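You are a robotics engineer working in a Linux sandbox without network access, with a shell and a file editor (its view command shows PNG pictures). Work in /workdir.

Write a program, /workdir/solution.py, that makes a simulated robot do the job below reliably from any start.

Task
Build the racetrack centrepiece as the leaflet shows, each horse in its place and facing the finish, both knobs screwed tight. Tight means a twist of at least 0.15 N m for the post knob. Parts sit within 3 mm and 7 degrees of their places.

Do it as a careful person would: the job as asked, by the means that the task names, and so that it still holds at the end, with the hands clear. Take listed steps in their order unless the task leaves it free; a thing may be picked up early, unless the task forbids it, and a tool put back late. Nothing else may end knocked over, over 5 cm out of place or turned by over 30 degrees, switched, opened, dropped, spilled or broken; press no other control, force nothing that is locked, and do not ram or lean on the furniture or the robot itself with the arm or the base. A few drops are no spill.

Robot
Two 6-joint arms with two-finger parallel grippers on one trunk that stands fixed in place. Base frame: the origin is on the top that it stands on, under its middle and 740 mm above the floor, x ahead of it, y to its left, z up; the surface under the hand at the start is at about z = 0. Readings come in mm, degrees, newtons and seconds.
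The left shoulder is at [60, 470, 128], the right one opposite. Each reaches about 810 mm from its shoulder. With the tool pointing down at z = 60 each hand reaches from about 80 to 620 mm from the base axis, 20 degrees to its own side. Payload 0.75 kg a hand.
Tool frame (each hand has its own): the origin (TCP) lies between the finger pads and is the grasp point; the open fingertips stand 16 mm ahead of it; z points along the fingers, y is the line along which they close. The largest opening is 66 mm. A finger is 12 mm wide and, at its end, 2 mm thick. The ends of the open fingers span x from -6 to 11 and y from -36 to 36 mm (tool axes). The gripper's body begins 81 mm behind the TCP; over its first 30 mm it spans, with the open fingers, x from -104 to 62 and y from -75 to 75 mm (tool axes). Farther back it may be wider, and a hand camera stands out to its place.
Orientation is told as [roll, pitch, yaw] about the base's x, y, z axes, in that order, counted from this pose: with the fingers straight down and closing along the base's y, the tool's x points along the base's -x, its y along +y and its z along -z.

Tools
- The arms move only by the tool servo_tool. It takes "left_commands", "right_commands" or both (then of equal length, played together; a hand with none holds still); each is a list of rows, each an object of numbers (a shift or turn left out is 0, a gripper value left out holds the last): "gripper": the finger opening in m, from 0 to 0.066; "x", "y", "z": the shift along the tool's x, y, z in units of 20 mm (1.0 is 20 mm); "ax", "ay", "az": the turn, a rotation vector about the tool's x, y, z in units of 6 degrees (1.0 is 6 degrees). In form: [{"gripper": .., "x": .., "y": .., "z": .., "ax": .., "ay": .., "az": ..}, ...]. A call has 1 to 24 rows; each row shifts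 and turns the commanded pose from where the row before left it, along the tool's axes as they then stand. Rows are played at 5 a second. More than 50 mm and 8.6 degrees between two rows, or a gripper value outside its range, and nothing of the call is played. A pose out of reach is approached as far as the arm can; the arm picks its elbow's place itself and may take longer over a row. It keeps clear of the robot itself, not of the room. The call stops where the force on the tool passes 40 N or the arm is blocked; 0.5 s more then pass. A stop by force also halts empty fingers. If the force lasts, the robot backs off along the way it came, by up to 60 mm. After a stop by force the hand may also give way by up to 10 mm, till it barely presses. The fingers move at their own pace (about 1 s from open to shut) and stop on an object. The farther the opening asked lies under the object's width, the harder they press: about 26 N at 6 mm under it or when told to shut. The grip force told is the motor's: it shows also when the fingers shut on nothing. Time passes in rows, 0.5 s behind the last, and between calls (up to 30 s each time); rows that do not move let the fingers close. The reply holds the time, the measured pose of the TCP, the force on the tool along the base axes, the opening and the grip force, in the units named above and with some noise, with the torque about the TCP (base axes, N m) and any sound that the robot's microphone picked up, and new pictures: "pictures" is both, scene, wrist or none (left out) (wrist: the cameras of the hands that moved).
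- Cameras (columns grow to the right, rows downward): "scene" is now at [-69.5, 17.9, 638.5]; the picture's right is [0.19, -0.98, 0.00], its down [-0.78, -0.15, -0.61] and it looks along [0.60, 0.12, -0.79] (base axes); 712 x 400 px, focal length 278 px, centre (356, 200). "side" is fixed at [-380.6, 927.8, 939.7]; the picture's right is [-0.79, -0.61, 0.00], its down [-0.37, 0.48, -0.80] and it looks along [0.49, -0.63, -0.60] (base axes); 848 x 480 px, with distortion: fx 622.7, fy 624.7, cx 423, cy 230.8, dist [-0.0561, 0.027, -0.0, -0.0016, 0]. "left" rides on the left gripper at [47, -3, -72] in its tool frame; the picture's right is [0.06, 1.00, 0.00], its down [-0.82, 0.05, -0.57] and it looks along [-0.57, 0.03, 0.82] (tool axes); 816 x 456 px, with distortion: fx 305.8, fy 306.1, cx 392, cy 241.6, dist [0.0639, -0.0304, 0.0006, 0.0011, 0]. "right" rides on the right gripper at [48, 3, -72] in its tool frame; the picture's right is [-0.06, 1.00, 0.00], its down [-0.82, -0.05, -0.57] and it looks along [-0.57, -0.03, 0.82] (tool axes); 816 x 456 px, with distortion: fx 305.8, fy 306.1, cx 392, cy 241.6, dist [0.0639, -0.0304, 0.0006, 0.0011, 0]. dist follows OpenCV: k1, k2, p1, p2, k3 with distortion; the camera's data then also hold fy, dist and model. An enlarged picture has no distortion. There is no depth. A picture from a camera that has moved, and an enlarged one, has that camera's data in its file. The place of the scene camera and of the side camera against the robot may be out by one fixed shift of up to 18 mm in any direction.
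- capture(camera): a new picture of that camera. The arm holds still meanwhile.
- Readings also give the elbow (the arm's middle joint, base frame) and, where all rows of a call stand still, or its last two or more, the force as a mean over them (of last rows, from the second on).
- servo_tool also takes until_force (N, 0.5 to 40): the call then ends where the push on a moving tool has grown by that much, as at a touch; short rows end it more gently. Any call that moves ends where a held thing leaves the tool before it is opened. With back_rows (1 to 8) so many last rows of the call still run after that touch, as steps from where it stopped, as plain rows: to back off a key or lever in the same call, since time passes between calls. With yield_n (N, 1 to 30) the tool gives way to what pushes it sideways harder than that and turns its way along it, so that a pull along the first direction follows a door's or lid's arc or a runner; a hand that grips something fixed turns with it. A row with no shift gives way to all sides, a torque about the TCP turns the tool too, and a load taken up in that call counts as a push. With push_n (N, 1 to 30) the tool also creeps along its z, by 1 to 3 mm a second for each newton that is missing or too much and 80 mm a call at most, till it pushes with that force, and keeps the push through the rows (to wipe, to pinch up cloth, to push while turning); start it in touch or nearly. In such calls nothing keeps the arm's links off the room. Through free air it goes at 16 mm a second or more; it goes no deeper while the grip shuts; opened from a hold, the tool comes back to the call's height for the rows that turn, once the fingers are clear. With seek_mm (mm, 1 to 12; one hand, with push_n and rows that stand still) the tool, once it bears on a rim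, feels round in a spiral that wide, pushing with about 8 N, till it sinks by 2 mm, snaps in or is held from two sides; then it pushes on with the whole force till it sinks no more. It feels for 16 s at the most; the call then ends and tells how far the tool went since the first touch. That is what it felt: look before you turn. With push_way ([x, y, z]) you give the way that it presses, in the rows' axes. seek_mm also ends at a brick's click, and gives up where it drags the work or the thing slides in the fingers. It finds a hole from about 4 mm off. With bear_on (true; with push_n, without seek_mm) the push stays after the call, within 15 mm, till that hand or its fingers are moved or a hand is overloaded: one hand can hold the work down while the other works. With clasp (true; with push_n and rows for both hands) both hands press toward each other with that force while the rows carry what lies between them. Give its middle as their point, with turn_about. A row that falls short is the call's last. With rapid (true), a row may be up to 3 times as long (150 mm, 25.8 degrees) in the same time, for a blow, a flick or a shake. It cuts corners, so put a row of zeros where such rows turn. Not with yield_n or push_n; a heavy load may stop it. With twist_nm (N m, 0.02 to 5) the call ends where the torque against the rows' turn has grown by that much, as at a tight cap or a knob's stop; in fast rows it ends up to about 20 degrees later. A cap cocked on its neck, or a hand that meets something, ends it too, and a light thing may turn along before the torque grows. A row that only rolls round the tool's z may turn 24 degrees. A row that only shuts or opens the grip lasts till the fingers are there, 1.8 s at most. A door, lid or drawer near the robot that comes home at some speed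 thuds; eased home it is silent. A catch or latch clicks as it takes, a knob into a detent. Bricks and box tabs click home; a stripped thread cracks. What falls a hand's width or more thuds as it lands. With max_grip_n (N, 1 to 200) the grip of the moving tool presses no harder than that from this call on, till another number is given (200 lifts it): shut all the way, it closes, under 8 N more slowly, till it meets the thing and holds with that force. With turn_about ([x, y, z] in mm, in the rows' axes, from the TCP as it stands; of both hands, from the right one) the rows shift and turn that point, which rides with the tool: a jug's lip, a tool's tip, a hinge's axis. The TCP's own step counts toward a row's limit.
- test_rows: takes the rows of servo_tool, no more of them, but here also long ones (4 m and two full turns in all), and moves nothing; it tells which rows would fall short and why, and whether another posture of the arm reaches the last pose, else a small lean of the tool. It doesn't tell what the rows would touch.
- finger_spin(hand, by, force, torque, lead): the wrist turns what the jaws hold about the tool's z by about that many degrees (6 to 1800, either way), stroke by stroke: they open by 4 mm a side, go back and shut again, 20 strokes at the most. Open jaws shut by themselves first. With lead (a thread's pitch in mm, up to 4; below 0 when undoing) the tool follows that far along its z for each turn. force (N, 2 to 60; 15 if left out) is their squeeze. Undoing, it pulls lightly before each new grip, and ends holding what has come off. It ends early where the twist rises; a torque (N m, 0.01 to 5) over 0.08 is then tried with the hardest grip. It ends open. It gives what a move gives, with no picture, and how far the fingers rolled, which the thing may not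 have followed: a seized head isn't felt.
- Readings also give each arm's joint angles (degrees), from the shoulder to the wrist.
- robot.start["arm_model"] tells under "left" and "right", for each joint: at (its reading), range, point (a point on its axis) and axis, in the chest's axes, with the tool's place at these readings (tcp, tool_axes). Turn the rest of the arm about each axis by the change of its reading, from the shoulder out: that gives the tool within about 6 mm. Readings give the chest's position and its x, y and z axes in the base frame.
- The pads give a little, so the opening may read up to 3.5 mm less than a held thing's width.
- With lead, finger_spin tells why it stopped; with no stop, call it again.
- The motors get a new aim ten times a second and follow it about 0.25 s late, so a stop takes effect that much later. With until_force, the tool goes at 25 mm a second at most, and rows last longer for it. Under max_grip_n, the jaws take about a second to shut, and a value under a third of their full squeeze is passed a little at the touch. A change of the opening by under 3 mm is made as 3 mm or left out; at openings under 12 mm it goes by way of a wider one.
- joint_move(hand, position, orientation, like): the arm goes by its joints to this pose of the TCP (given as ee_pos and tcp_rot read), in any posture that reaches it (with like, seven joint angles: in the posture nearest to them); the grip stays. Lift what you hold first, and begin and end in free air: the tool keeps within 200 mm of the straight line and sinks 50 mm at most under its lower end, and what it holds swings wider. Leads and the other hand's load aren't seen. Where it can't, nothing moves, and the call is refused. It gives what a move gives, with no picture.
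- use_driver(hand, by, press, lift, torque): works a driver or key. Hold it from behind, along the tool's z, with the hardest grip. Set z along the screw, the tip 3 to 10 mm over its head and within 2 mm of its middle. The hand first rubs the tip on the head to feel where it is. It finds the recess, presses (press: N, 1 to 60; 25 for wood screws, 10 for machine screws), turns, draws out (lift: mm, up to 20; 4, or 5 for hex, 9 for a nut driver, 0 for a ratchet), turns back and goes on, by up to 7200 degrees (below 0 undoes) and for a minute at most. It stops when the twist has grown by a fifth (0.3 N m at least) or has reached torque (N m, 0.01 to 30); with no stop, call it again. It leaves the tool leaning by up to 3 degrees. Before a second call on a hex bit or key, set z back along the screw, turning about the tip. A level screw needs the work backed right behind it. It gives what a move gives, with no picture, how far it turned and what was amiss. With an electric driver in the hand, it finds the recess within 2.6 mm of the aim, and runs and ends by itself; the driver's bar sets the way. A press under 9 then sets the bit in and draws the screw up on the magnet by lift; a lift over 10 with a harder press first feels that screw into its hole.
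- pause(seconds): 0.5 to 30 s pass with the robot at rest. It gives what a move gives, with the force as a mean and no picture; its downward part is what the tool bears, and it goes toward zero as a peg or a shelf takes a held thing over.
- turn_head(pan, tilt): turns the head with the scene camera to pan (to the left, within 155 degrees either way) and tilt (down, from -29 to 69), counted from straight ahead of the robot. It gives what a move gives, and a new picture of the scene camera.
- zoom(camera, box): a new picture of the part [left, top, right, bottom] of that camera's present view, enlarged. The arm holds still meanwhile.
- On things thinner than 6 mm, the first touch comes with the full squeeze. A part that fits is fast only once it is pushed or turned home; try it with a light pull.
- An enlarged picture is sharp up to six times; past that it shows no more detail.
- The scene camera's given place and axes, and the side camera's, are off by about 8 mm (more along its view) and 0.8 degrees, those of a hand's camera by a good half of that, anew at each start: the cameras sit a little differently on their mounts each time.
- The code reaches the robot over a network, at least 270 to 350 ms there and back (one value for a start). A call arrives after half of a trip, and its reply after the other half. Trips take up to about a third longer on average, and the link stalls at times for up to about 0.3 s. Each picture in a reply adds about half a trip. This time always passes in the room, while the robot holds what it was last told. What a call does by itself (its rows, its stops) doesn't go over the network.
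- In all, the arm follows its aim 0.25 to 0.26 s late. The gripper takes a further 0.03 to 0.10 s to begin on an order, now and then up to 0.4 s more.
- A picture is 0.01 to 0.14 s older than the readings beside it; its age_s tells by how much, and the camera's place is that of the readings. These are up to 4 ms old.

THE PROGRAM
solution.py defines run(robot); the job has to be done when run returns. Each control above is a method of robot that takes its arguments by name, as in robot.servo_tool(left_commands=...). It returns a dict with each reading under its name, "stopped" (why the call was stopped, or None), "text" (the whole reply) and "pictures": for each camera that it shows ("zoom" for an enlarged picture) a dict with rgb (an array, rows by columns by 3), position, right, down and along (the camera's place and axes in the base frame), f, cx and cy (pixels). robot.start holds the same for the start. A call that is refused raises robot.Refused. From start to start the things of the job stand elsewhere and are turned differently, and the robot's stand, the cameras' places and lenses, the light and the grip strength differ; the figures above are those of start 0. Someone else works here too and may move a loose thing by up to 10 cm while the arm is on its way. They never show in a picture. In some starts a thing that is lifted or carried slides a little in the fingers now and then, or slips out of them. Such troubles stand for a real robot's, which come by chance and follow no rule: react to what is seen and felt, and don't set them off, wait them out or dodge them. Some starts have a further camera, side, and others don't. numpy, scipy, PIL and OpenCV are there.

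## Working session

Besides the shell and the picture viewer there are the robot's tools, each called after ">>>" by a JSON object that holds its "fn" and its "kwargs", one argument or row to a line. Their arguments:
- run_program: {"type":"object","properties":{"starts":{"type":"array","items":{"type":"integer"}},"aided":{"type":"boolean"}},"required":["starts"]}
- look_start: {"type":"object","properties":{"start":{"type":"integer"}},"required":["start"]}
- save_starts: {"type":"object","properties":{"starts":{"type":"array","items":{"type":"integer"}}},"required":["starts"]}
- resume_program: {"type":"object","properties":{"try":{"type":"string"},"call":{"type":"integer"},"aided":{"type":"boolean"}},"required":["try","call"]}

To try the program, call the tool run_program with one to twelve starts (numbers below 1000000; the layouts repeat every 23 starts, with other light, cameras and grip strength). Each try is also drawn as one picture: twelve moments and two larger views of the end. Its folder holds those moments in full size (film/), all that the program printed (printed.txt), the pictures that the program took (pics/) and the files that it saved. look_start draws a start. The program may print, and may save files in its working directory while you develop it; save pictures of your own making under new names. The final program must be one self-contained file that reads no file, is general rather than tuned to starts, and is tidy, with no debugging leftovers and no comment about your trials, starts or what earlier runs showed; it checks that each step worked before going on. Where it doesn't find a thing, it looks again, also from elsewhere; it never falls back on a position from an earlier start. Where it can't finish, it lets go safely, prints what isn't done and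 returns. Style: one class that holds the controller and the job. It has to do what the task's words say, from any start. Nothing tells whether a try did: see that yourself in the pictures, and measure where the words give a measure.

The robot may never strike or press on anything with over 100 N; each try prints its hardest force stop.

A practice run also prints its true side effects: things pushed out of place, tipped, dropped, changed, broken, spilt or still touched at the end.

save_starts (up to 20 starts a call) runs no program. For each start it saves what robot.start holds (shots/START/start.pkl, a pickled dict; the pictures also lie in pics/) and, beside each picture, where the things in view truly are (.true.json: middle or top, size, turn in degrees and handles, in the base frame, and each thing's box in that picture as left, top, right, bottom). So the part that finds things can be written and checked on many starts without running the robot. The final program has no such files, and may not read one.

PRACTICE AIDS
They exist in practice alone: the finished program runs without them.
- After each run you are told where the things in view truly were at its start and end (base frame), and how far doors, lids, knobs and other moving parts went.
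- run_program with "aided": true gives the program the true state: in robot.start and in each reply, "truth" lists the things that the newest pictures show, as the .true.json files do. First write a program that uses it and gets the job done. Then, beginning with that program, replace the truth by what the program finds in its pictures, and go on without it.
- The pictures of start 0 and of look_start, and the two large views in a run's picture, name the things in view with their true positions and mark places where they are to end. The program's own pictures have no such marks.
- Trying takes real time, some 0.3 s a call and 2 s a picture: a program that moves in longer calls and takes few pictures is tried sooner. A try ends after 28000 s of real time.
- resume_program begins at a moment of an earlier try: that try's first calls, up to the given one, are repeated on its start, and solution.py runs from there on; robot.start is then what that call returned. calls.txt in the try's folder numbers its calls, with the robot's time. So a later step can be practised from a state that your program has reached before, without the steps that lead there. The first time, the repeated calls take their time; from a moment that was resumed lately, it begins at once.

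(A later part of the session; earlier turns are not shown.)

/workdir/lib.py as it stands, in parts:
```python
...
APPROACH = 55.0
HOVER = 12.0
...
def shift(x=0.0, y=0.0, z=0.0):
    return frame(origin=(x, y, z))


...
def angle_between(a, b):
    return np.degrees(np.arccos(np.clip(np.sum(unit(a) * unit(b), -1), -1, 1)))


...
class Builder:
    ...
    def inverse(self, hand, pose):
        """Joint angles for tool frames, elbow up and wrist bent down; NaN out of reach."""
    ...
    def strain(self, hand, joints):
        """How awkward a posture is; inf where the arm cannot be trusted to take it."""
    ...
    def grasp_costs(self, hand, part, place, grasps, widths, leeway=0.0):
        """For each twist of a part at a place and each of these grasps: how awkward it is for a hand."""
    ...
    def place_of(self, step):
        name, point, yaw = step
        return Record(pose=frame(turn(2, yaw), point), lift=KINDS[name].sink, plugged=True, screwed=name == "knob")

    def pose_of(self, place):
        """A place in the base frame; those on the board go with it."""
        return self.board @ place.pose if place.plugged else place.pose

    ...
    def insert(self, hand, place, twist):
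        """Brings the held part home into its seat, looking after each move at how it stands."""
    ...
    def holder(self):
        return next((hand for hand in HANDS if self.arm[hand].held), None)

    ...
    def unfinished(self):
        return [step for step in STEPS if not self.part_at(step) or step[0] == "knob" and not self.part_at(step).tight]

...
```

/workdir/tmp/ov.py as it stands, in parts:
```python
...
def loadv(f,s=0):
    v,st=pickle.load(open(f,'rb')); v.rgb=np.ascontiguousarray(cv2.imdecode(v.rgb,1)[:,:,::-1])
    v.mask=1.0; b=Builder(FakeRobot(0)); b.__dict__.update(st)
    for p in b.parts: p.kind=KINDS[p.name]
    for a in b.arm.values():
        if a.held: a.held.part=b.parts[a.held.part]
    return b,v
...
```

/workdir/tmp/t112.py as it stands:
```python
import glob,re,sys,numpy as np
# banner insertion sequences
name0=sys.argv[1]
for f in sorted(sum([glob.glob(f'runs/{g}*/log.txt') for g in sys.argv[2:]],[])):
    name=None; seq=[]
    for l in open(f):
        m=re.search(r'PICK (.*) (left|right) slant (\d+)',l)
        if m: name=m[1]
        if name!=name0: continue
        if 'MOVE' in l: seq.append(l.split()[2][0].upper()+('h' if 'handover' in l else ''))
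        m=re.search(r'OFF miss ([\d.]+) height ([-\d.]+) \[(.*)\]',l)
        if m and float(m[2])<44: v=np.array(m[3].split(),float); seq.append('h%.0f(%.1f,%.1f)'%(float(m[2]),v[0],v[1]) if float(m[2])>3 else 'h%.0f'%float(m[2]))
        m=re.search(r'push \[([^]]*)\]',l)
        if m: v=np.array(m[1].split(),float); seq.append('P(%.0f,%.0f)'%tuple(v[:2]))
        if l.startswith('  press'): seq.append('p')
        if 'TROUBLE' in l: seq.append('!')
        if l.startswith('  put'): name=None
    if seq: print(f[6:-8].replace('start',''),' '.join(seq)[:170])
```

```bash
cd /workdir && cat > tmp/t121.py <<'E'
import sys,glob,time,re,os; sys.path.insert(0,'tmp')
from ov import *
np.set_printoptions(precision=1,suppress=True,linewidth=200)
for a in sys.argv[1:]:
    r,n=a.split(':'); b,v=loadv(glob.glob(f'runs/{r}/v/{int(n):04d}_*')[0])
    hand=b.holder(); held=b.arm[hand].held; part=held.part
    step=b.unfinished()[0]; goal=b.place_of(step); grasp=inv(held.in_hand)
    print(hand,'grasp',grasp[:3,3],grasp[:3,2],'slant',angle_between(grasp[:3,2],(0,0,-1)), len(b.failed))
    c=b.grasp_costs(hand,part,goal,grasp[None],held.width,0.7)[:,0]; print(c)
    tools=b.pose_of(goal)@part.kind.symmetry@grasp
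    for nm,T in (('at',tools),('app',tools@shift(z=-APPROACH)),('above',shift(z=goal.lift+HOVER)@tools)):
        q=b.inverse(hand,T); print(nm,'fold',q[:,2]-b.arm[hand].offsets[2]-b.arm[hand].bend); print('   strain',b.strain(hand,q))
E
ls runs/034_start70/v | awk -F_ '$1>=744 && $1<=750'; python3 tmp/t121.py 034_start70:747; cat src/02_shapes.py
```

```text
0746_right.pkl
0747_zscene.pkl
0750_right.pkl
right grasp [ 0.7 -0.2 28.2] [-0.1 -0.  -1. ] slant 6.327212423199053 2
[inf inf inf inf inf inf inf inf inf inf inf inf inf inf inf inf inf inf inf inf inf inf inf inf]
at fold [26.2 22.4 17.   7.3  nan  nan  nan  nan  nan  nan  nan  nan  nan  nan  nan  nan 12.9 19.9 24.4 27.5 29.5 30.3 30.  28.7]
   strain [0.9 1.3 inf inf inf inf inf inf inf inf inf inf inf inf inf inf inf 1.7 1.1 0.8 0.6 0.5 0.6 0.7]
app fold [ nan  nan  nan  nan  nan  nan  nan  nan  nan  nan  nan  nan  nan  nan  nan  nan  nan  nan  nan  nan  8.1 11.1 10.2  2.9]
   strain [inf inf inf inf inf inf inf inf inf inf inf inf inf inf inf inf inf inf inf inf inf inf inf inf]
above fold [17.8 11.7  nan  nan  nan  nan  nan  nan  nan  nan  nan  nan  nan  nan  nan  nan  nan  5.6 15.1 19.7 22.3 23.3 23.  21.2]
   strain [1.9 inf inf inf inf inf inf inf inf inf inf inf inf inf inf inf inf inf inf 1.6 1.3 1.2 1.2 1.4]
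# ---------------------------------------------------------------- shapes, as unions of convex solids

def block(xs, ys, zs):
    return np.array([(x, y, z) for x in xs for y in ys for z in zs], float)


def plate(profile, half):
    return np.array([(x, y, z) for x, z in profile for y in (-half, half)], float)


def lathe(profile, x=0.0, y=0.0, sides=20):
    ring = np.radians(np.arange(sides) * 360 / sides)
    gain = 2 / (1 + np.cos(np.pi / sides))
    return np.array([(x + gain * r * np.cos(a), y + gain * r * np.sin(a), z) for r, z in profile for a in ring])


def peg(x=0.0):
    return "wood", lathe([(3, 0), (3, 1.3 - PEG), (1.7, -PEG)], x, sides=10)


def faces(points):
    """The outward planes of a convex solid."""
    planes = ConvexHull(points).equations
    return planes[np.sort(np.unique(planes.round(3) + 0.0, axis=0, return_index=True)[1])]


def bulk(points):
    """The planes of a simple solid, filled up to a common count, for collision checks."""
    planes = faces(points)
    return planes[np.arange(10) % len(planes)]


def make_shape(*solids, coarse=None, bore=0.0):
    """A shape from (paint, corners) pairs.

    coarse gives simple solids round it in place of its bounding box. bore is the radius of a hole in the underside
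    of a piece of turned metal, whose sharp edges show from close by even within its outline."""
    edges, sides, paints = [], [], []
    for paint, points in solids:
        hull = ConvexHull(points)
        for facet, neighbours in enumerate(hull.neighbors):
            for corner, other in enumerate(neighbours):
                if facet < other and hull.equations[facet, :3] @ hull.equations[other, :3] < 0.99999:
                    edges.append(points[np.delete(hull.simplices[facet], corner)])
                    sides.append(hull.equations[[facet, other]])
                    paints.append(paint)
    ring = lathe([(bore, 0)]) if bore else np.zeros((0, 3))
    for ends in zip(ring, np.roll(ring, 1, 0)):
        edges.append(ends)
        sides.append([(0, 0, -1, -20), (*sum(ends), -1e6)])
        paints.append("bore")
    sides = np.array(sides)
    planes = [faces(points) for _, points in solids]
    corners = np.concatenate([points for _, points in solids])
    low, high = corners.min(0), corners.max(0)
    return Record(
        solids=[points for _, points in solids], coats=[paint for paint, _ in solids],
        corners=corners, middle=(low + high) / 2, radius=norm(high - low) / 2,
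        edges=np.array(edges), sides=sides, paints=np.array(paints),
        sharp=(bore > 0) & (angle_between(sides[:, 0, :3], sides[:, 1, :3]) > 48),
        planes=np.concatenate(planes), starts=np.cumsum([0] + [len(p) for p in planes[:-1]]),
        bulk=np.array([bulk(points) for points in coarse or [block(*zip(low, high))]]))


def depth_in(shape, points):
    """For each point and each of a shape's solids, about how far the point lies outside; below 0 inside."""
    return np.maximum.reduceat(points @ shape.planes[:, :3].T + shape.planes[:, 3], shape.starts, 1)


def simple_shape(paint, *solids):
    return make_shape(*[(paint, points) for points in solids], coarse=solids)


def skin(corners, spacing=15.0):
    """Points over the faces of a solid whose eight corners are in the order of a block's."""
    points = corners.reshape(2, 2, 2, 3)
    for axis in range(3):
        near, far = np.moveaxis(points, axis, 0)
        count = int(norm(far - near, axis=-1).max() / spacing) + 2
        points = np.moveaxis(np.linspace(near, far, count), 0, axis)
    outside = np.ones(points.shape[:3], bool)
    outside[1:-1, 1:-1, 1:-1] = False
    return points[outside]


def finger_solids(opening):
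    """Each finger as three tapering pieces; a section is z, its x range and its y range from the inner face's tip."""
    sections = [(FINGERTIPS, (-5.5, 7), (0, 2)), (-34, (-20, 23), (3.6, 24)), (-44, (-22, 31), (4.3, 32)),
                (-72, (-26, 33), (6.3, 33))]
    return [np.array([(s[1][i], side * (opening / 2 + s[2][j]), s[0]) for i in (0, 1) for j in (0, 1) for s in pair])
            for side in (-1, 1) for pair in zip(sections, sections[1:])]


PALM = [block((-26, 26), (-75, 75), (-112, -70)), block((-12, 12), (-12, 12), (-72, -58)),
        block((26, 62), (-16, 16), (-104, -68)), block((-104, -55), (-22, 22), (-140, -84)),
        block((-60, 34), (-34, 34), (-160, -108)), block((-32, 32), (-34, 34), (-225, -160))]
PALM_SKIN = [skin(solid, 18) for solid in PALM]
PALM_SHAPE = simple_shape("black", *PALM)


@cache
def fingers(opening):
    shape = simple_shape("black", *finger_solids(opening))
    shape.skins = [skin(solid, 6 if solid[:, 2].max() > 0 else 12) for solid in shape.solids]
    return shape


def gaps(solids, poses, groups, most=60.0):
    """For each pose, the least distance from groups of points that ride with it to any of the solids."""
    least = np.full(len(poses), most)
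    for points in groups:
        middle = (points.min(0) + points.max(0)) / 2
        rough = (solids[..., :3] @ carry(poses, middle[None])[:, 0].T + solids[..., 3:]).max(1).T
        pose, solid = np.nonzero(rough - norm(points - middle, axis=1).max() < least[:, None])
        planes = (solids[solid] @ poses[pose]).astype(np.float32)
        spots = np.c_[points, np.ones(len(points))].astype(np.float32).T
        heights = (planes.reshape(-1, 4) @ spots).reshape(len(pose), solids.shape[1], len(points))
        np.minimum.at(least, pose, heights.max(1).min(1))
    return least


def horse_shape(colour):
    pieces = [
        [(-39, 35.5), (-36, 38.5), (-23, 40), (-18.5, 38), (-22.5, 32.5), (-30, 31.5)],
        [(-37, 46.5), (-29.5, 41), (-27, 38), (-36, 38.5)],
        [(-22.5, 32.5), (-18.5, 38), (2, 37), (19, 31.5), (17.5, 20.5), (-13, 17), (-19, 20.5)],
        [(2, 37), (16, 46), (25, 47.5), (30, 46), (22.5, 36.5), (19, 31.5)],
        [(25, 47.5), (29.5, 52), (30, 46)],
        [(22.5, 36.5), (30, 46), (37, 37.5), (38.5, 35), (36, 31.5), (32, 32)],
        [(17.5, 27), (24.5, 25), (22.5, 20), (17.5, 20.5)], [(24.5, 25), (37, 15.5), (35.5, 12), (22.5, 20)],
        [(10, 19), (17.5, 20.5), (20, 14), (14, 15)], [(20, 14), (11, 7.5), (8.5, 11), (14, 15)],
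        [(-11, 17.5), (-13, 15.5), (-19, 13), (-23.5, 15), (-18.5, 18)], [(-19, 13), (-23.5, 7), (-27, 8), (-23.5, 15)],
        [(-22, 29), (-19, 20.5), (-28, 18.5), (-30, 23.5)], [(-28, 18.5), (-35, 13), (-38, 16), (-30, 23.5)]]
    return make_shape(*[(colour, plate(piece, 6)) for piece in pieces],
                      (colour, block((-30, 30), (-7, 7), (0, 6))), peg(-17), peg(17))


def make_grasps(shape, holds, edge_holds, twists):
    """Tool frames on a part, and the part's width at each; holds close along its y, edge holds along its z."""
    tools, widths = np.zeros((0, 4, 4)), []
    for roll, tilts, group in ((0, (-8, -4, 4, 8, *range(-180, 180, 15)), holds),
                               (90, [side + tilt for side in (0, 180) for tilt in (-30, -15, -7, 0, 7, 15, 30)], edge_holds)):
        for (x, z, width, depth), tilt, flip in product(group, tilts, (0, 180)):
            tool = frame(turn(0, roll) @ turn(1, tilt) @ turn(2, flip) @ TOOL_DOWN, (x, 0, z)) @ shift(z=depth - FINGERTIPS)
            known = np.isclose(tools[:, None], twists @ tool).all((2, 3)).any()
            palm, tips = (depth_in(shape, carry(tool, np.concatenate(skins))).min() for skins in (PALM_SKIN, fingers(width).skins))
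            if not known and palm > 7 and tips > -1.2:
                tools = np.r_[tools, [tool]]
                widths.append(width)
    return tools, np.array(widths)


def make_kind(shape, paint, symmetry, sink=PEG, span=0, holds=(), edge_holds=(), rests=()):
    """A kind of part, whose frame stands on its seat, into which it sinks by so much at x = +-span.

    A hold is (x, z, width, depth of the fingertips); rests are the (axis, angle) turns by which it can lie,
    the usual one first."""
    coloured = np.concatenate([points for points, coat in zip(shape.solids, shape.coats) if coat == shape.coats[0]])
    spots = np.random.default_rng(0).uniform(coloured.min(0), coloured.max(0), (900, 3))
    twists = frame(turn(2, np.arange(symmetry) * 360 / symmetry))
    grasps, widths = make_grasps(shape, holds, edge_holds, twists)
    foot = -shape.corners[:, 2].min()
    core = spots[depth_in(shape, spots)[:, np.array(shape.coats) == shape.coats[0]].min(1) < 0][:120]
    return Record(shape=shape, paint=paint, symmetry=twists, round=symmetry > 4, snug=symmetry > 4 and foot > 0, sink=sink, foot=foot,
                  feet=np.array([(-span, 0, -foot), (span, 0, -foot)]), grasps=grasps, widths=widths, holds=holds,
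                  core=core, centre=core.mean(0), rests=[turn(axis, angle) for axis, angle in rests])


UPRIGHT = (0, 0)
KINDS = {colour + " horse": make_kind(
    horse_shape(colour), colour, 1, span=17, holds=[(0, 26, 13, 4), (14, 29, 13, 4), (-15, 28, 13, 4)],
    edge_holds=[(-2, 21, 42, 3), (-2, 21, 42, 1.5)], rests=[UPRIGHT, (0, 88.5), (0, -88.5), (1, 184.7)])
    for colour in ("purple", "yellow", "blue", "red")}
KINDS["fence"] = make_kind(
    make_shape(("white", block((-58, 58), (-5, 5), (24, 34))), ("white", block((-45, 45), (-2.5, 2.5), (10, 15))),
               *[("white", block((x - 4.5, x + 4.5), (-4.5, 4.5), (0, 24))) for x in (-45, 45)], peg(-45), peg(45)),
    "white", 2, span=45, holds=[(x, 28, 10, 7) for x in (0, -20, 20)],
    edge_holds=[(x, 22, 24, 2.4) for x in (0, -25, 25)] + [(x, 29, 10, 2.4) for x in (-57, 57)],
    rests=[UPRIGHT, (0, 90), (0, 180)])
KINDS["bush"] = make_kind(
    make_shape(("roses", lathe([(10.9, 16.2), (13.6, 20.8), (14.6, 26), (13.6, 31.2), (10.9, 35.8), (6.6, 39), (1.5, 40.5)])),
               ("stone", lathe([(10.8, 0), (12.4, 16)])), peg()),
    "leaves", 24, holds=[(0, 25, 29, 6), (0, 6, 23, 4)], edge_holds=[(0, 14.7, 51, 5)], rests=[UPRIGHT, (1, 82), (1, 160)])
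KINDS["podium"] = make_kind(
    make_shape(("glossy", lathe([(19, 0), (19, 20)])), peg()),
    "black", 24, holds=[(0, 11, 38, 5)], rests=[UPRIGHT, (1, 32.5), (1, 180), (1, 90)])
KINDS["trophy"] = make_kind(
    make_shape(("gold", lathe([(11, 0), (11, 6.5), (3, 10)])), ("gold", lathe([(3, 9), (3, 19)], sides=10)),
               ("gold", lathe([(4, 18), (10, 21.7), (12.5, 29.5), (13, 42)]))),
    "gold", 24, 6, holds=[(0, 34, 26, 6), (0, 3, 22, 4)], rests=[UPRIGHT, (1, 87), (1, 180)])
KINDS["post"] = make_kind(
    make_shape(("white", block((-8, 8), (-8, 8), (0, 85))), ("wood", block((-4.8, 4.8), (-4.8, 4.8), (-PEG, 0))),
               ("glossy", lathe([(3, 85), (3, 118), (1.6, 120)], sides=10))),
    "white", 4, span=7, holds=[(0, 62, 16, 4), (0, 46, 16, 4), (0, 22, 16, 4)], rests=[UPRIGHT, (1, 90)])
KINDS["banner"] = make_kind(
    make_shape(("red", block((-96, 96), (-9, 9), (0, 26)))),
    "red", 2, 35, span=85, holds=[(x, 13, 18, 5) for x in (0, -30, 30)],
    edge_holds=[(x, 13, 26, 4) for x in (0, -45, 45)], rests=[UPRIGHT, (0, 90)])
KINDS["knob"] = make_kind(
    make_shape(("gold", lathe([(7.9, 10.8), (11.7, 14.3), (12.2, 24), (9.7, 28.4), (3.4, 31)])),
               ("gold", lathe([(7.9, 0), (7.9, 16)])), bore=3.3),
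    "gold", 24, 9, holds=[(0, 20, 25, 6), (0, 3.5, 16, 4), (0, 22, 25, 4.5)],
    rests=[(1, 93), UPRIGHT, (1, 73), (1, 126), (1, 162), (1, 180)])


def swap_costs(kind, giver, width):
    """How awkward it is to take a part from fingers at the frame giver, for each of its twists and grasps."""
    takers = inv(giver) @ kind.symmetry[:, None] @ kind.grasps
    angle = angle_between(takers[..., :3, 2], (0, 0, 1))
    cost = np.where((angle > 58) & (angle < 142), ((angle - 90) / 45) ** 2, np.inf)
    room = np.full(cost.shape, 9.0)
    for grip, (giver_slack, taker_slack) in product(np.unique(kind.widths), ((0, HANDOVER_SLACK), (HANDOVER_SLACK, 0))):
        pair = fingers(round(width + giver_slack)), fingers(round(grip + taker_slack))
        for back in (0, 20):
            poses = shift(z=back * (giver_slack > 0)) @ takers @ shift(z=-back * (taker_slack > 0))
            for one, other, relation in ((*pair, poses), (*pair[::-1], inv(poses))):
                live = np.isfinite(cost) & (kind.widths == grip) & (room > 2.5)
                solids = np.r_[one.bulk, PALM_SHAPE.bulk]
                room[live] = np.minimum(room[live], gaps(solids, relation[live], other.skins + PALM_SKIN, 9.0))
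    return np.where(room > 2.5, cost + ((9 - room) / 3.5) ** 2, np.inf)


@cache
def swap_table(name):
    """The cost of handing a part over from each of its grasps to each other one."""
    kind = KINDS[name]
    coarse = Record(**{**vars(kind), "symmetry": kind.symmetry[::3 if kind.round else 1]})
    return np.array([swap_costs(coarse, grasp, width).min(0) for grasp, width in zip(kind.grasps, kind.widths)])


# The leaflet's steps: each part with its place in the board's frame.
STEPS = [
    ("purple horse", (-255, 18, 0), 0), ("yellow horse", (-185, -52, 0), 0), ("blue horse", (-160, 53, 0), 0),
    ("red horse", (-65, -17, 0), 0), ("fence", (-103, 85, 0), 0), ("fence", (-103, -85, 0), 0),
    ("fence", (-238, 85, 0), 0), ("fence", (-238, -85, 0), 0), ("bush", (-230, 126, 0), 0), ("bush", (-70, 126, 0), 0),
    ("podium", (-150, 126, 0), 0), ("trophy", (-150, 126, 14), 0), ("post", (0, 85, 0), 0), ("post", (0, -85, 0), 0),
    ("banner", (0, 0, 85), 90), ("knob", (0, 85, 111), 0), ("knob", (0, -85, 111), 0)]
# Where the kit packs its white parts, in their tray's frame.
SLOTS = {"fence": [(30, y) for y in (-78, -28, 22, 72)], "post": [(-70, -53), (-70, 27)]}

BOARD = make_shape(("wood", block(BOARD_X, BOARD_Y, (-BOARD_HEIGHT, 0))))
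GRASS = make_shape(*[("grass", block(BOARD_X, ys, (-0.1, 0))) for ys in ((BOARD_Y[0], -TRACK_Y), (TRACK_Y, BOARD_Y[1]))])
MOUTHS = make_shape(*[("dark", block((x - 5, x + 5), (y - 5, y + 5), (-0.1, 0)) if x == 0 else
                       lathe([(3.15, -0.1), (3.15, 0)], x, y, 10)) for x, y, _ in HOLES])
STUD = make_shape(("glossy", lathe([(3, 0.5), (3, 7), (1.6, 9)], sides=10)))
TRAY = make_kind(make_shape(("tray", block((-100, 100), (-100, 100), (-TRAY_HEIGHT, 0)))), "tray", 4, rests=[UPRIGHT])
LEAFLET = make_shape(("white", plate([(0, 4), (1, 4), (151, 263), (150, 264)], 210) @ turn(2, 90).T),
                     coarse=[plate([(-4, 0), (195, 0), (154, 267), (149, 267)], 211) @ turn(2, 90).T])
TABLE = simple_shape("table", block((-3000, 3000), (-3000, 3000), (-100, 0)))
# Kept clear, counted from the board: the wall behind it and the bench space of the kit beside it.
SURROUNDINGS = simple_shape(
    "table", block((-3000, 3000), (400, 600), (-20, 1500)), block((440, 900), (190, 400), (-20, 290)),
    lathe([(32, -20), (28, 175)], 487, 65, 8), lathe([(40, -20), (40, 0)], 493, -65, 8),
    lathe([(22, 0), (22, 190)], 493, -65, 8), block((570, 900), (-120, 130), (-20, 70)))
ARM_BASE = simple_shape("black", lathe([(110, 0), (110, 22)], sides=8), lathe([(72, 0), (66, 85)], sides=8),
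                        lathe([(56, 0), (56, 165)], sides=8), block((-200, 0), (-70, 70), (0, 75)))
KEEP_OUT = simple_shape("black", lathe([(100, 0), (100, 72)], sides=8))
UPPER_ARM = simple_shape("black", block((-30, 330), (-42, 42), (-50, 50)))
FOREARM = simple_shape("black", block((-35, 325), (-42, 42), (-34, 34)))
POLE = simple_shape("black", lathe([(52, 0), (52, 45)], 5, 0, 8),
                    np.r_[block((-25, 35), (-30, 30), (0,)), block((-90, -28), (-35, 35), (400,))],
                    np.r_[block((-90, -28), (-35, 35), (400,)), block((-130, -30), (-50, 50), (700,))])
```

```bash
cd /workdir && awk '/\[553\] MOVE/,/\[668\] PICK/' runs/034_start71/log.txt | grep -E "OFF|dip|held|TROUBLE|put|push|press|board" | cut -c1-150
```

```text
  board 0.88 [0.05 2.25 0.   0.   0.   0.05]
  held 0.84 [(160, 0.84), (104, 0.62), (238, 0.95)] [ 2.41  0.2  -1.56 -0.28 -0.29  0.35] [0.17 0.09 0.1  0.47 0.08 0.12]
  [559] OFF miss 0.89 height 47.22 [-0.21 -0.43 46.75  0.13 -0.32 -0.25]
  dip [-0.82  0.   30.24] [0.0, 0.4, 1.8]
  held 0.84 [(159, 0.81), (104, 0.64), (237, 0.96)] [-0.27 -0.   -0.13 -0.03  0.07  0.04] [0.16 0.1  0.1  0.48 0.08 0.12]
  [564] OFF miss 0.94 height 31.12 [-0.84 -0.31 30.63 -0.19  0.33 -0.06]
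  dip [ 0.42  1.19 23.27] [1.3, 1.3, 4.1]
  held 0.81 [(160, 0.76), (105, 0.66), (238, 0.96)] [ 0.39 -0.07 -0.45 -0.03 -2.27  0.09] [0.17 0.1  0.1  0.48 0.08 0.11]
  [569] OFF miss 1.44 height 26.86 [ 0.62  1.19 23.45  0.09 -2.3   0.11]
  dip [ 1.51  1.89 26.59] [1.0, 2.0, 11.6]
  held 0.81 [(159, 0.75), (107, 0.69), (238, 0.93)] [ 0.55 -0.32 -0.21  0.71  0.   -0.41] [0.17 0.1  0.1  0.48 0.08 0.11]
  [577] OFF miss 1.98 height 27.15 [ 1.05  1.24 26.75 -0.49 -0.27  0.3 ]
  dip [ 2.83  0.79 26.36] [1.4, 2.8, 13.9]
  held 0.80 [(160, 0.73), (108, 0.64), (238, 0.94)] [ 1.45 -0.06 -0.68  0.3   0.64 -0.13] [0.18 0.1  0.1  0.47 0.08 0.11]
  [582] OFF miss 1.50 height 27.34 [ 1.32  0.69 26.73  0.26 -0.41  0.01]
  dip [ 1.17  1.21 26.81] [0.7, 0.5, 11.7]
  held 0.72 [(189, 0.6), (104, 0.44), (230, 0.96)] [-1.39  0.19 -4.99 -2.28 -0.1   0.86] [0.18 0.11 0.1  0.5  0.08 0.11]
  [588] OFF miss 2.64 height 32.77 [ 1.41  1.8  31.99  2.78 -0.54 -0.27]
  dip [ 4.12  2.06 31.62] [2.0, 3.1, 20.0]
  held 0.73 [(183, 0.63), (106, 0.45), (231, 0.97)] [ 2.59 -0.19 -0.12  0.6   0.24 -0.09] [0.18 0.14 0.1  0.49 0.08 0.12]
  [596] OFF miss 2.32 height 32.78 [ 1.82  1.38 31.16  0.54 -1.09 -0.02]
  dip [ 3.37  2.95 31.19] [-0.1, 0.3, 14.0]
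  held 0.70 [(185, 0.63), (104, 0.34), (228, 0.95)] [-0.85  0.21 -0.82 -1.14  1.06  0.15] [0.18 0.14 0.1  0.5  0.08 0.13]
  [604] OFF miss 4.77 height 32.89 [ 3.75  2.96 32.37  2.25 -0.35  0.01]
  dip [ 0.29  0.01 32.3 ] [1.6, 1.9, 8.5]
  held 0.77 [(167, 0.56), (103, 0.68), (233, 0.97)] [-1.01 -0.17  2.35  1.44 -0.56 -0.23] [0.16 0.14 0.1  0.49 0.08 0.12]
  [610] OFF miss 1.58 height 31.51 [ 1.54 -0.24 30.09 -1.3  -0.96 -0.03]
  dip [ 3.86  2.38 29.98] [1.7, 1.8, 16.6]
  held 0.71 [(184, 0.62), (105, 0.43), (228, 0.95)] [ 1.66  0.04 -2.65 -1.11  0.16  0.24] [0.18 0.13 0.1  0.5  0.08 0.12]
  [615] OFF miss 3.18 height 33.56 [ 1.84  2.38 32.15  2.14 -0.95  0.16]
  dip [ 2.84  2.52 40.89] [2.1, 3.1, 18.2]
  held 0.77 [(162, 0.67), (104, 0.66), (237, 0.91)] [-2.25 -0.57  5.97  2.36  0.92 -1.25] [0.17 0.14 0.1  0.49 0.08 0.12]
  [624] OFF miss 7.06 height 36.50 [ 6.69  1.44 36.04 -1.65 -0.32  0.55]
  dip [-0.53  0.41 29.75] [1.1, 1.0, 1.1]
  held 0.87 [(161, 0.82), (103, 0.79), (237, 0.96)] [-0.95  0.32  0.59 -0.18  0.48  0.4 ] [0.16 0.1  0.1  0.47 0.08 0.12]
  [633] OFF miss 1.50 height 30.34 [ 0.7   0.46 29.25  0.16  0.73 -0.58]
  dip [ 3.61  2.15 26.41] [2.6, 3.4, 15.8]
[636] TROUBLE the banner does not go in
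  board 0.76 [-0.13 -2.17  0.    0.    0.   -0.04]
  board 0.76 [0.01 0.01 0.   0.   0.   0.01]
  held 0.83 [(159, 0.78), (103, 0.64), (237, 0.96)] [ 0.2   0.37 -0.12 -0.57  1.    0.42] [0.17 0.1  0.1  0.47 0.08 0.13]
  [648] OFF miss 1.45 height 47.96 [ 0.29 -0.47 46.31  0.5   1.11 -0.58]
  dip [-0.6  -0.23 29.66] [0.5, 1.5, 2.5]
  held 0.82 [(159, 0.78), (101, 0.62), (236, 0.96)] [-0.48 -0.02 -0.04 -0.1   0.15 -0.03] [0.17 0.1  0.1  0.48 0.08 0.13]
  [653] OFF miss 1.41 height 30.81 [-0.93  0.6  30.42  0.3   0.26  0.33]
  dip [-1.06 -0.66 21.06] [0.5, 0.2, 2.8]
  held 0.83 [(160, 0.79), (99, 0.65), (236, 0.96)] [ 0.02 -0.    0.06  0.02 -0.02  0.01] [0.16 0.1  0.1  0.48 0.08 0.13]
  [658] OFF miss 0.95 height 21.08 [-0.76 -0.52 21.   -0.04  0.06  0.02]
  push [0.33 0.95 0.53] [-1.1, 0.8, 8.4]
  held 0.91 [(152, 0.91), (98, 0.78), (226, 0.98)] [ 0.46 -0.12  0.7   0.17  0.34 -0.16] [0.16 0.1  0.1  0.48 0.09 0.13]
  [662] OFF miss 0.56 height -0.01 [-0.46  0.08 -0.07  0.09 -0.04  0.16]
  put 0.89 [(192, 0.9), (130, 0.72), (240, 0.98)] [-0.5  -0.18 -0.12  0.46  0.06  0.01]
```

```bash
cd /workdir && python3 tmp/t112.py post 034 | cut -c1-420; awk '/PICK post/,/PICK banner/' runs/034_start74/log.txt | grep -E "OFF|dip|held|TROUBLE|put|push|press|board|PICK|MOVE" | cut -c1-130 | head -70
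```

```text
34_35 L h24(2.2,1.9) h10(0.9,-0.8) h5(-0.1,0.3) P(0,-2) h0 Lh R h26(-0.1,0.4) h5(-0.1,-0.0) P(-0,-0) h0
34_59 L h22(2.6,1.3) h8(0.7,0.1) P(-0,0) h-0 R h25(0.9,-0.8) h6(-0.3,0.1) P(1,-0) h1 L h21(-1.3,2.9) h11(-0.3,-2.6) h10(0.1,-0.6) h10(0.4,-0.5) h7(-0.4,0.6) P(-0,1) h-0
34_61 L h25(-1.9,-3.1) h5(0.1,0.3) P(0,0) h-0 L h23(-0.8,-1.1) h4(0.5,0.2) P(-0,-0) h-7
34_62 L h24(2.9,2.1) h3(0.4,-0.0) P(0,-0) h-1 L h25(-1.9,-0.6) h10(-0.7,1.9) h6(0.2,0.1) P(-1,-1) h-0
34_63 L h23(-0.5,0.8) h10(0.2,-0.5) h5(-0.4,-0.2) P(-0,1) h-5 R h24(0.1,1.2) h6(0.4,0.4) P(0,0) h1 L h24(-2.1,-0.3) h5(-0.3,-0.1) P(0,-0) h-5
34_65 L h21(4.2,-0.1) h11(-0.3,-0.3) h11(-2.0,-0.9) h10(-0.5,-0.7) h7(0.2,-0.2) P(0,-0) h-0 R h24(-0.3,-1.1) h6(-0.4,0.4) P(0,1) h1 L h20(0.7,0.7) h4(0.5,0.1) P(0,0) h-0
34_66 Lh R h26(1.3,-0.5) h6(-0.4,-0.1) P(0,-0) h1 Lh R h24(-0.1,-1.2) h5(-0.4,0.2) P(-1,-0) h-3
34_67 L h23(-0.7,0.8) h5(-0.1,0.2) P(0,-1) h-0 L h27(-1.6,-1.2) h11(-0.3,-0.6) h12(0.1,-1.9) h6(-0.0,0.2) P(-0,-0) h2 p h1
34_70 L h23(2.2,-2.4) h9(-0.0,0.0) P(0,-0) h0 L h24(1.1,-2.4) h5(0.2,-0.1) P(-0,-0) h0
34_71 L h20(1.8,-4.0) h2 P(-0,-0) h-0 L h22(-1.6,-1.2) h10(0.2,1.5) h5(0.2,-0.0) P(-1,-1) h-0
34_74 L h20(-1.3,2.0) h11(1.2,0.8) h13(-1.8,-2.4) h11(1.6,3.4) h10(0.5,0.2) h11(1.1,1.8) h10(1.2,0.9) h7(-1.0,-2.8) P(-1,-1) h3(-0.7,-3.2) h11(3.8,4.6) h10(0.3,0.5) h10(-0.1,-1
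34_77 L h25(2.1,-1.9) h2 h12(3.5,-1.0) h4(-4.0,0.5) h12(5.1,-1.9) h-3 L h23(-1.2,-3.6) h11(-0.6,3.0) h10(-0.3,1.2) h8(-0.2,1.6) P(-0,-1) h-0
[417] PICK post left slant 45 width 16 skew 0 cost 5.3 at [257.33 421.54  17.8 ] t 654.9
  held 0.87 [(173, 0.88)] [-1.08 -0.19 -0.53 -0.11  0.85 -0.05] [0.59 0.12 0.51 0.92 0.84 0.78]
[424] MOVE left cost 3.2 goal t 670.9
  board 0.77 [ 0. -0.  0.  0.  0. -0.]
  held 0.78 [(173, 0.74), (153, 0.84), (178, 0.78)] [ 0.85  0.19 -1.29  0.24 -0.93  0.16] [0.16 0.07 0.15 0.48 0.13 0.45]
  [431] OFF miss 2.39 height 20.45 [-1.34  2.02 20.36  0.01 -0.75 -0.14]
  dip [ 0.94 -1.09 10.73] [8.8, -10.2, -0.1]
  held 0.80 [(173, 0.76), (153, 0.86), (175, 0.81)] [ 0.23 -0.18  0.17  0.24 -0.1   0.37] [0.15 0.07 0.15 0.49 0.13 0.45]
  [436] OFF miss 1.50 height 10.55 [ 1.16  0.8  10.54  0.24 -0.15 -0.54]
  dip [-0.19  0.25 10.68] [-3.0, 3.2, -0.3]
  held 0.57 [(170, 0.69), (149, 0.78), (168, 0.27)] [-0.64 -0.1  -3.49  0.09  0.83  0.05] [0.18 0.08 0.18 0.57 0.13 0.51]
  [445] OFF miss 3.09 height 12.83 [-1.83 -2.38 12.73  0.03  0.79  0.08]
  dip [ 1.46 -1.68 12.72] [7.4, -6.4, 7.3]
  held 0.78 [(173, 0.71), (155, 0.84), (176, 0.81)] [0.33 0.17 3.39 0.03 0.96 0.  ] [0.15 0.08 0.15 0.51 0.13 0.45]
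  [454] OFF miss 3.82 height 11.27 [ 1.62  3.4  11.22  0.49  0.46 -0.02]
  dip [ 0.27 -1.72  9.81] [4.2, -4.2, 8.6]
  held 0.77 [(167, 0.74), (157, 0.83), (175, 0.77)] [ 0.33 -0.02  0.03  0.22  1.28  0.02] [0.16 0.07 0.14 0.52 0.13 0.44]
  [461] OFF miss 0.41 height 9.73 [ 0.5   0.17  9.63  0.    0.77 -0.15]
  dip [ 1.76 -1.14 11.06] [5.3, -6.9, 3.6]
  held 0.80 [(168, 0.74), (152, 0.86), (175, 0.82)] [-0.16  0.02  0.1  -0.21 -0.18  0.08] [0.16 0.07 0.14 0.51 0.13 0.44]
  [470] OFF miss 2.31 height 10.93 [ 1.13  1.79 10.87  0.57 -0.47  0.36]
  dip [ 1.29 -2.32 10.01] [7.2, -6.6, 6.0]
  held 0.78 [(160, 0.72), (158, 0.85), (176, 0.8)] [ 0.01 -0.03 -0.17  0.43  1.44 -0.16] [0.16 0.07 0.14 0.54 0.13 0.44]
  [476] OFF miss 1.33 height 10.45 [ 1.21  0.9  10.34 -0.43  0.84  0.  ]
  dip [-0.77  0.63  5.33] [-1.4, 2.5, 1.9]
  held 0.58 [(170, 0.68), (135, 0.82), (158, 0.29)] [-0.93 -0.23 -3.39 -0.07 -0.77  0.37] [0.19 0.13 0.18 0.6  0.14 0.48]
  [485] OFF miss 2.88 height 7.44 [-0.97 -2.84  7.35  0.65 -0.75 -0.43]
  push [-1.44 -0.9   2.24] [-7.1, 6.5, 4.5]
  held 0.57 [(165, 0.67), (138, 0.81), (156, 0.27)] [-0.88  0.14  1.08  0.97  1.28 -0.25] [0.19 0.1  0.18 0.62 0.15 0.47]
  [489] OFF miss 3.59 height 3.17 [-0.69 -3.2   3.04 -1.04  0.98 -0.64]
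  dip [ 1.29 -3.59 13.65] [4.3, -3.2, 9.4]
  held 0.77 [(157, 0.72), (155, 0.83), (179, 0.8)] [ 1.46  0.09  2.41 -1.04  1.01 -0.21] [0.17 0.08 0.14 0.56 0.13 0.43]
  [497] OFF miss 6.23 height 11.12 [ 3.83  4.6  11.1   0.63 -0.16  1.4 ]
  dip [ 0.45 -0.54 10.16] [-2.1, 1.7, 2.7]
  held 0.79 [(156, 0.76), (156, 0.85), (176, 0.8)] [ 0.34  0.01  0.06  0.01  0.07 -0.05] [0.17 0.07 0.14 0.54 0.13 0.42]
  [506] OFF miss 0.58 height 9.68 [ 0.3   0.46  9.66  0.03 -0.18  0.1 ]
  dip [-1.52 -1.28 10.52] [-6.5, 7.1, 4.4]
  held 0.58 [(168, 0.31), (152, 0.81), (175, 0.54)] [ 0.39  1.05 -1.55 -1.57  0.9   0.66] [0.17 0.08 0.14 0.6  0.13 0.46]
  [515] OFF miss 1.08 height 10.50 [-0.12 -1.23 10.46  1.32  0.27  0.87]
  dip [ 1.3  -1.09  9.88] [-1.0, 3.4, 4.7]
  held 0.78 [(157, 0.72), (159, 0.85), (176, 0.8)] [-0.69 -1.01  1.18  1.14  0.37 -0.62] [0.17 0.08 0.14 0.56 0.13 0.41]
  [524] OFF miss 1.54 height 10.41 [ 1.13  1.24 10.39 -1.01  0.2  -0.34]
  dip [ 0.6   0.6  10.02] [-3.6, 4.3, 3.5]
[528] TROUBLE the post does not go in
  board 0.77 [0.05 0.08 0.   0.   0.   0.01]
[534] MOVE left cost 3.1 goal t 815.3
  board 0.77 [ 0.01 -0.    0.    0.    0.   -0.  ]
  held 0.78 [(159, 0.71), (158, 0.83), (178, 0.81)] [-0.05  0.06 -0.77 -0.27  0.01 -0.09] [0.17 0.07 0.14 0.56 0.13 0.42]
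  [540] OFF miss 3.81 height 23.29 [-0.09  3.65 23.29  0.51 -0.02  0.4 ]
  dip [0.07 0.13 7.76] [2.0, -1.9, 2.8]
  held 0.59 [(168, 0.32), (132, 0.82), (158, 0.58)] [ 0.75  0.9  -0.53 -1.16 -0.45  1.07] [0.19 0.11 0.16 0.6  0.14 0.46]
  [548] OFF miss 0.55 height 6.28 [-0.14  0.15  6.19  1.81 -0.67  0.38]
  push [ 0.21  0.93 -0.4 ] [-7.7, 9.2, 1.1]
  held 0.80 [(156, 0.72), (137, 0.86), (156, 0.84)] [-0.48 -1.16  0.96  1.65 -0.52 -0.34] [0.18 0.08 0.15 0.56 0.14 0.42]
  [552] OFF miss 0.52 height 0.06 [-0.04 -0.2   0.02 -0.97 -0.31 -1.12]
  put 0.81 [(194, 0.75), (184, 0.87), (192, 0.8)] [-0.08 -0.13 -0.06 -0.13  0.11 -1.11]
[558] PICK post left slant 30 width 16 skew 0 cost 1.7 at [333.73 398.46  17.92] t 848.8
  held 0.84 [(176, 0.86)] [-0.98 -0.23 -1.3  -0.49  0.48  0.01] [0.95 0.12 0.81 0.6  1.   0.85]
[565] MOVE left cost 0.7 goal t 864.2
  board 0.77 [0.01 0.03 0.   0.   0.   0.  ]
  held 0.73 [(176, 0.76), (78, 0.62), (178, 0.83)] [ 0.97 -0.14  0.58  0.62 -0.2   0.76] [0.18 0.07 0.2  0.31 0.18 0.49]
  [571] OFF miss 2.29 height 20.52 [-1.29  1.87 20.49 -0.26 -0.28 -1.06]
  dip [ 0.99 -1.56  7.  ] [1.4, -4.0, 8.0]
  held 0.68 [(179, 0.71), (62, 0.66), (175, 0.7)] [-0.25  0.44 -1.41 -0.53  0.73 -1.33] [0.18 0.07 0.2  0.32 0.19 0.49]
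  [579] OFF miss 0.76 height 10.29 [ 0.76 -0.13 10.23 -0.08  0.52  1.66]
  dip [ 0.52 -0.56 10.83] [3.6, -9.3, 0.8]
  held 0.71 [(180, 0.69), (72, 0.8), (177, 0.72)] [-0.01  0.05  0.14 -0.37  0.34 -0.53] [0.16 0.07 0.2  0.32 0.18 0.49]
  [585] OFF miss 0.81 height 10.68 [ 0.34  0.62 10.66  0.29 -0.16  0.57]
  dip [-0.58 -0.11  6.56] [1.8, -2.2, 2.2]
  held 0.76 [(170, 0.75), (65, 0.81), (161, 0.72)] [ 0.05 -0.   -0.01 -0.18  0.02 -0.33] [0.18 0.07 0.22 0.33 0.22 0.49]
```

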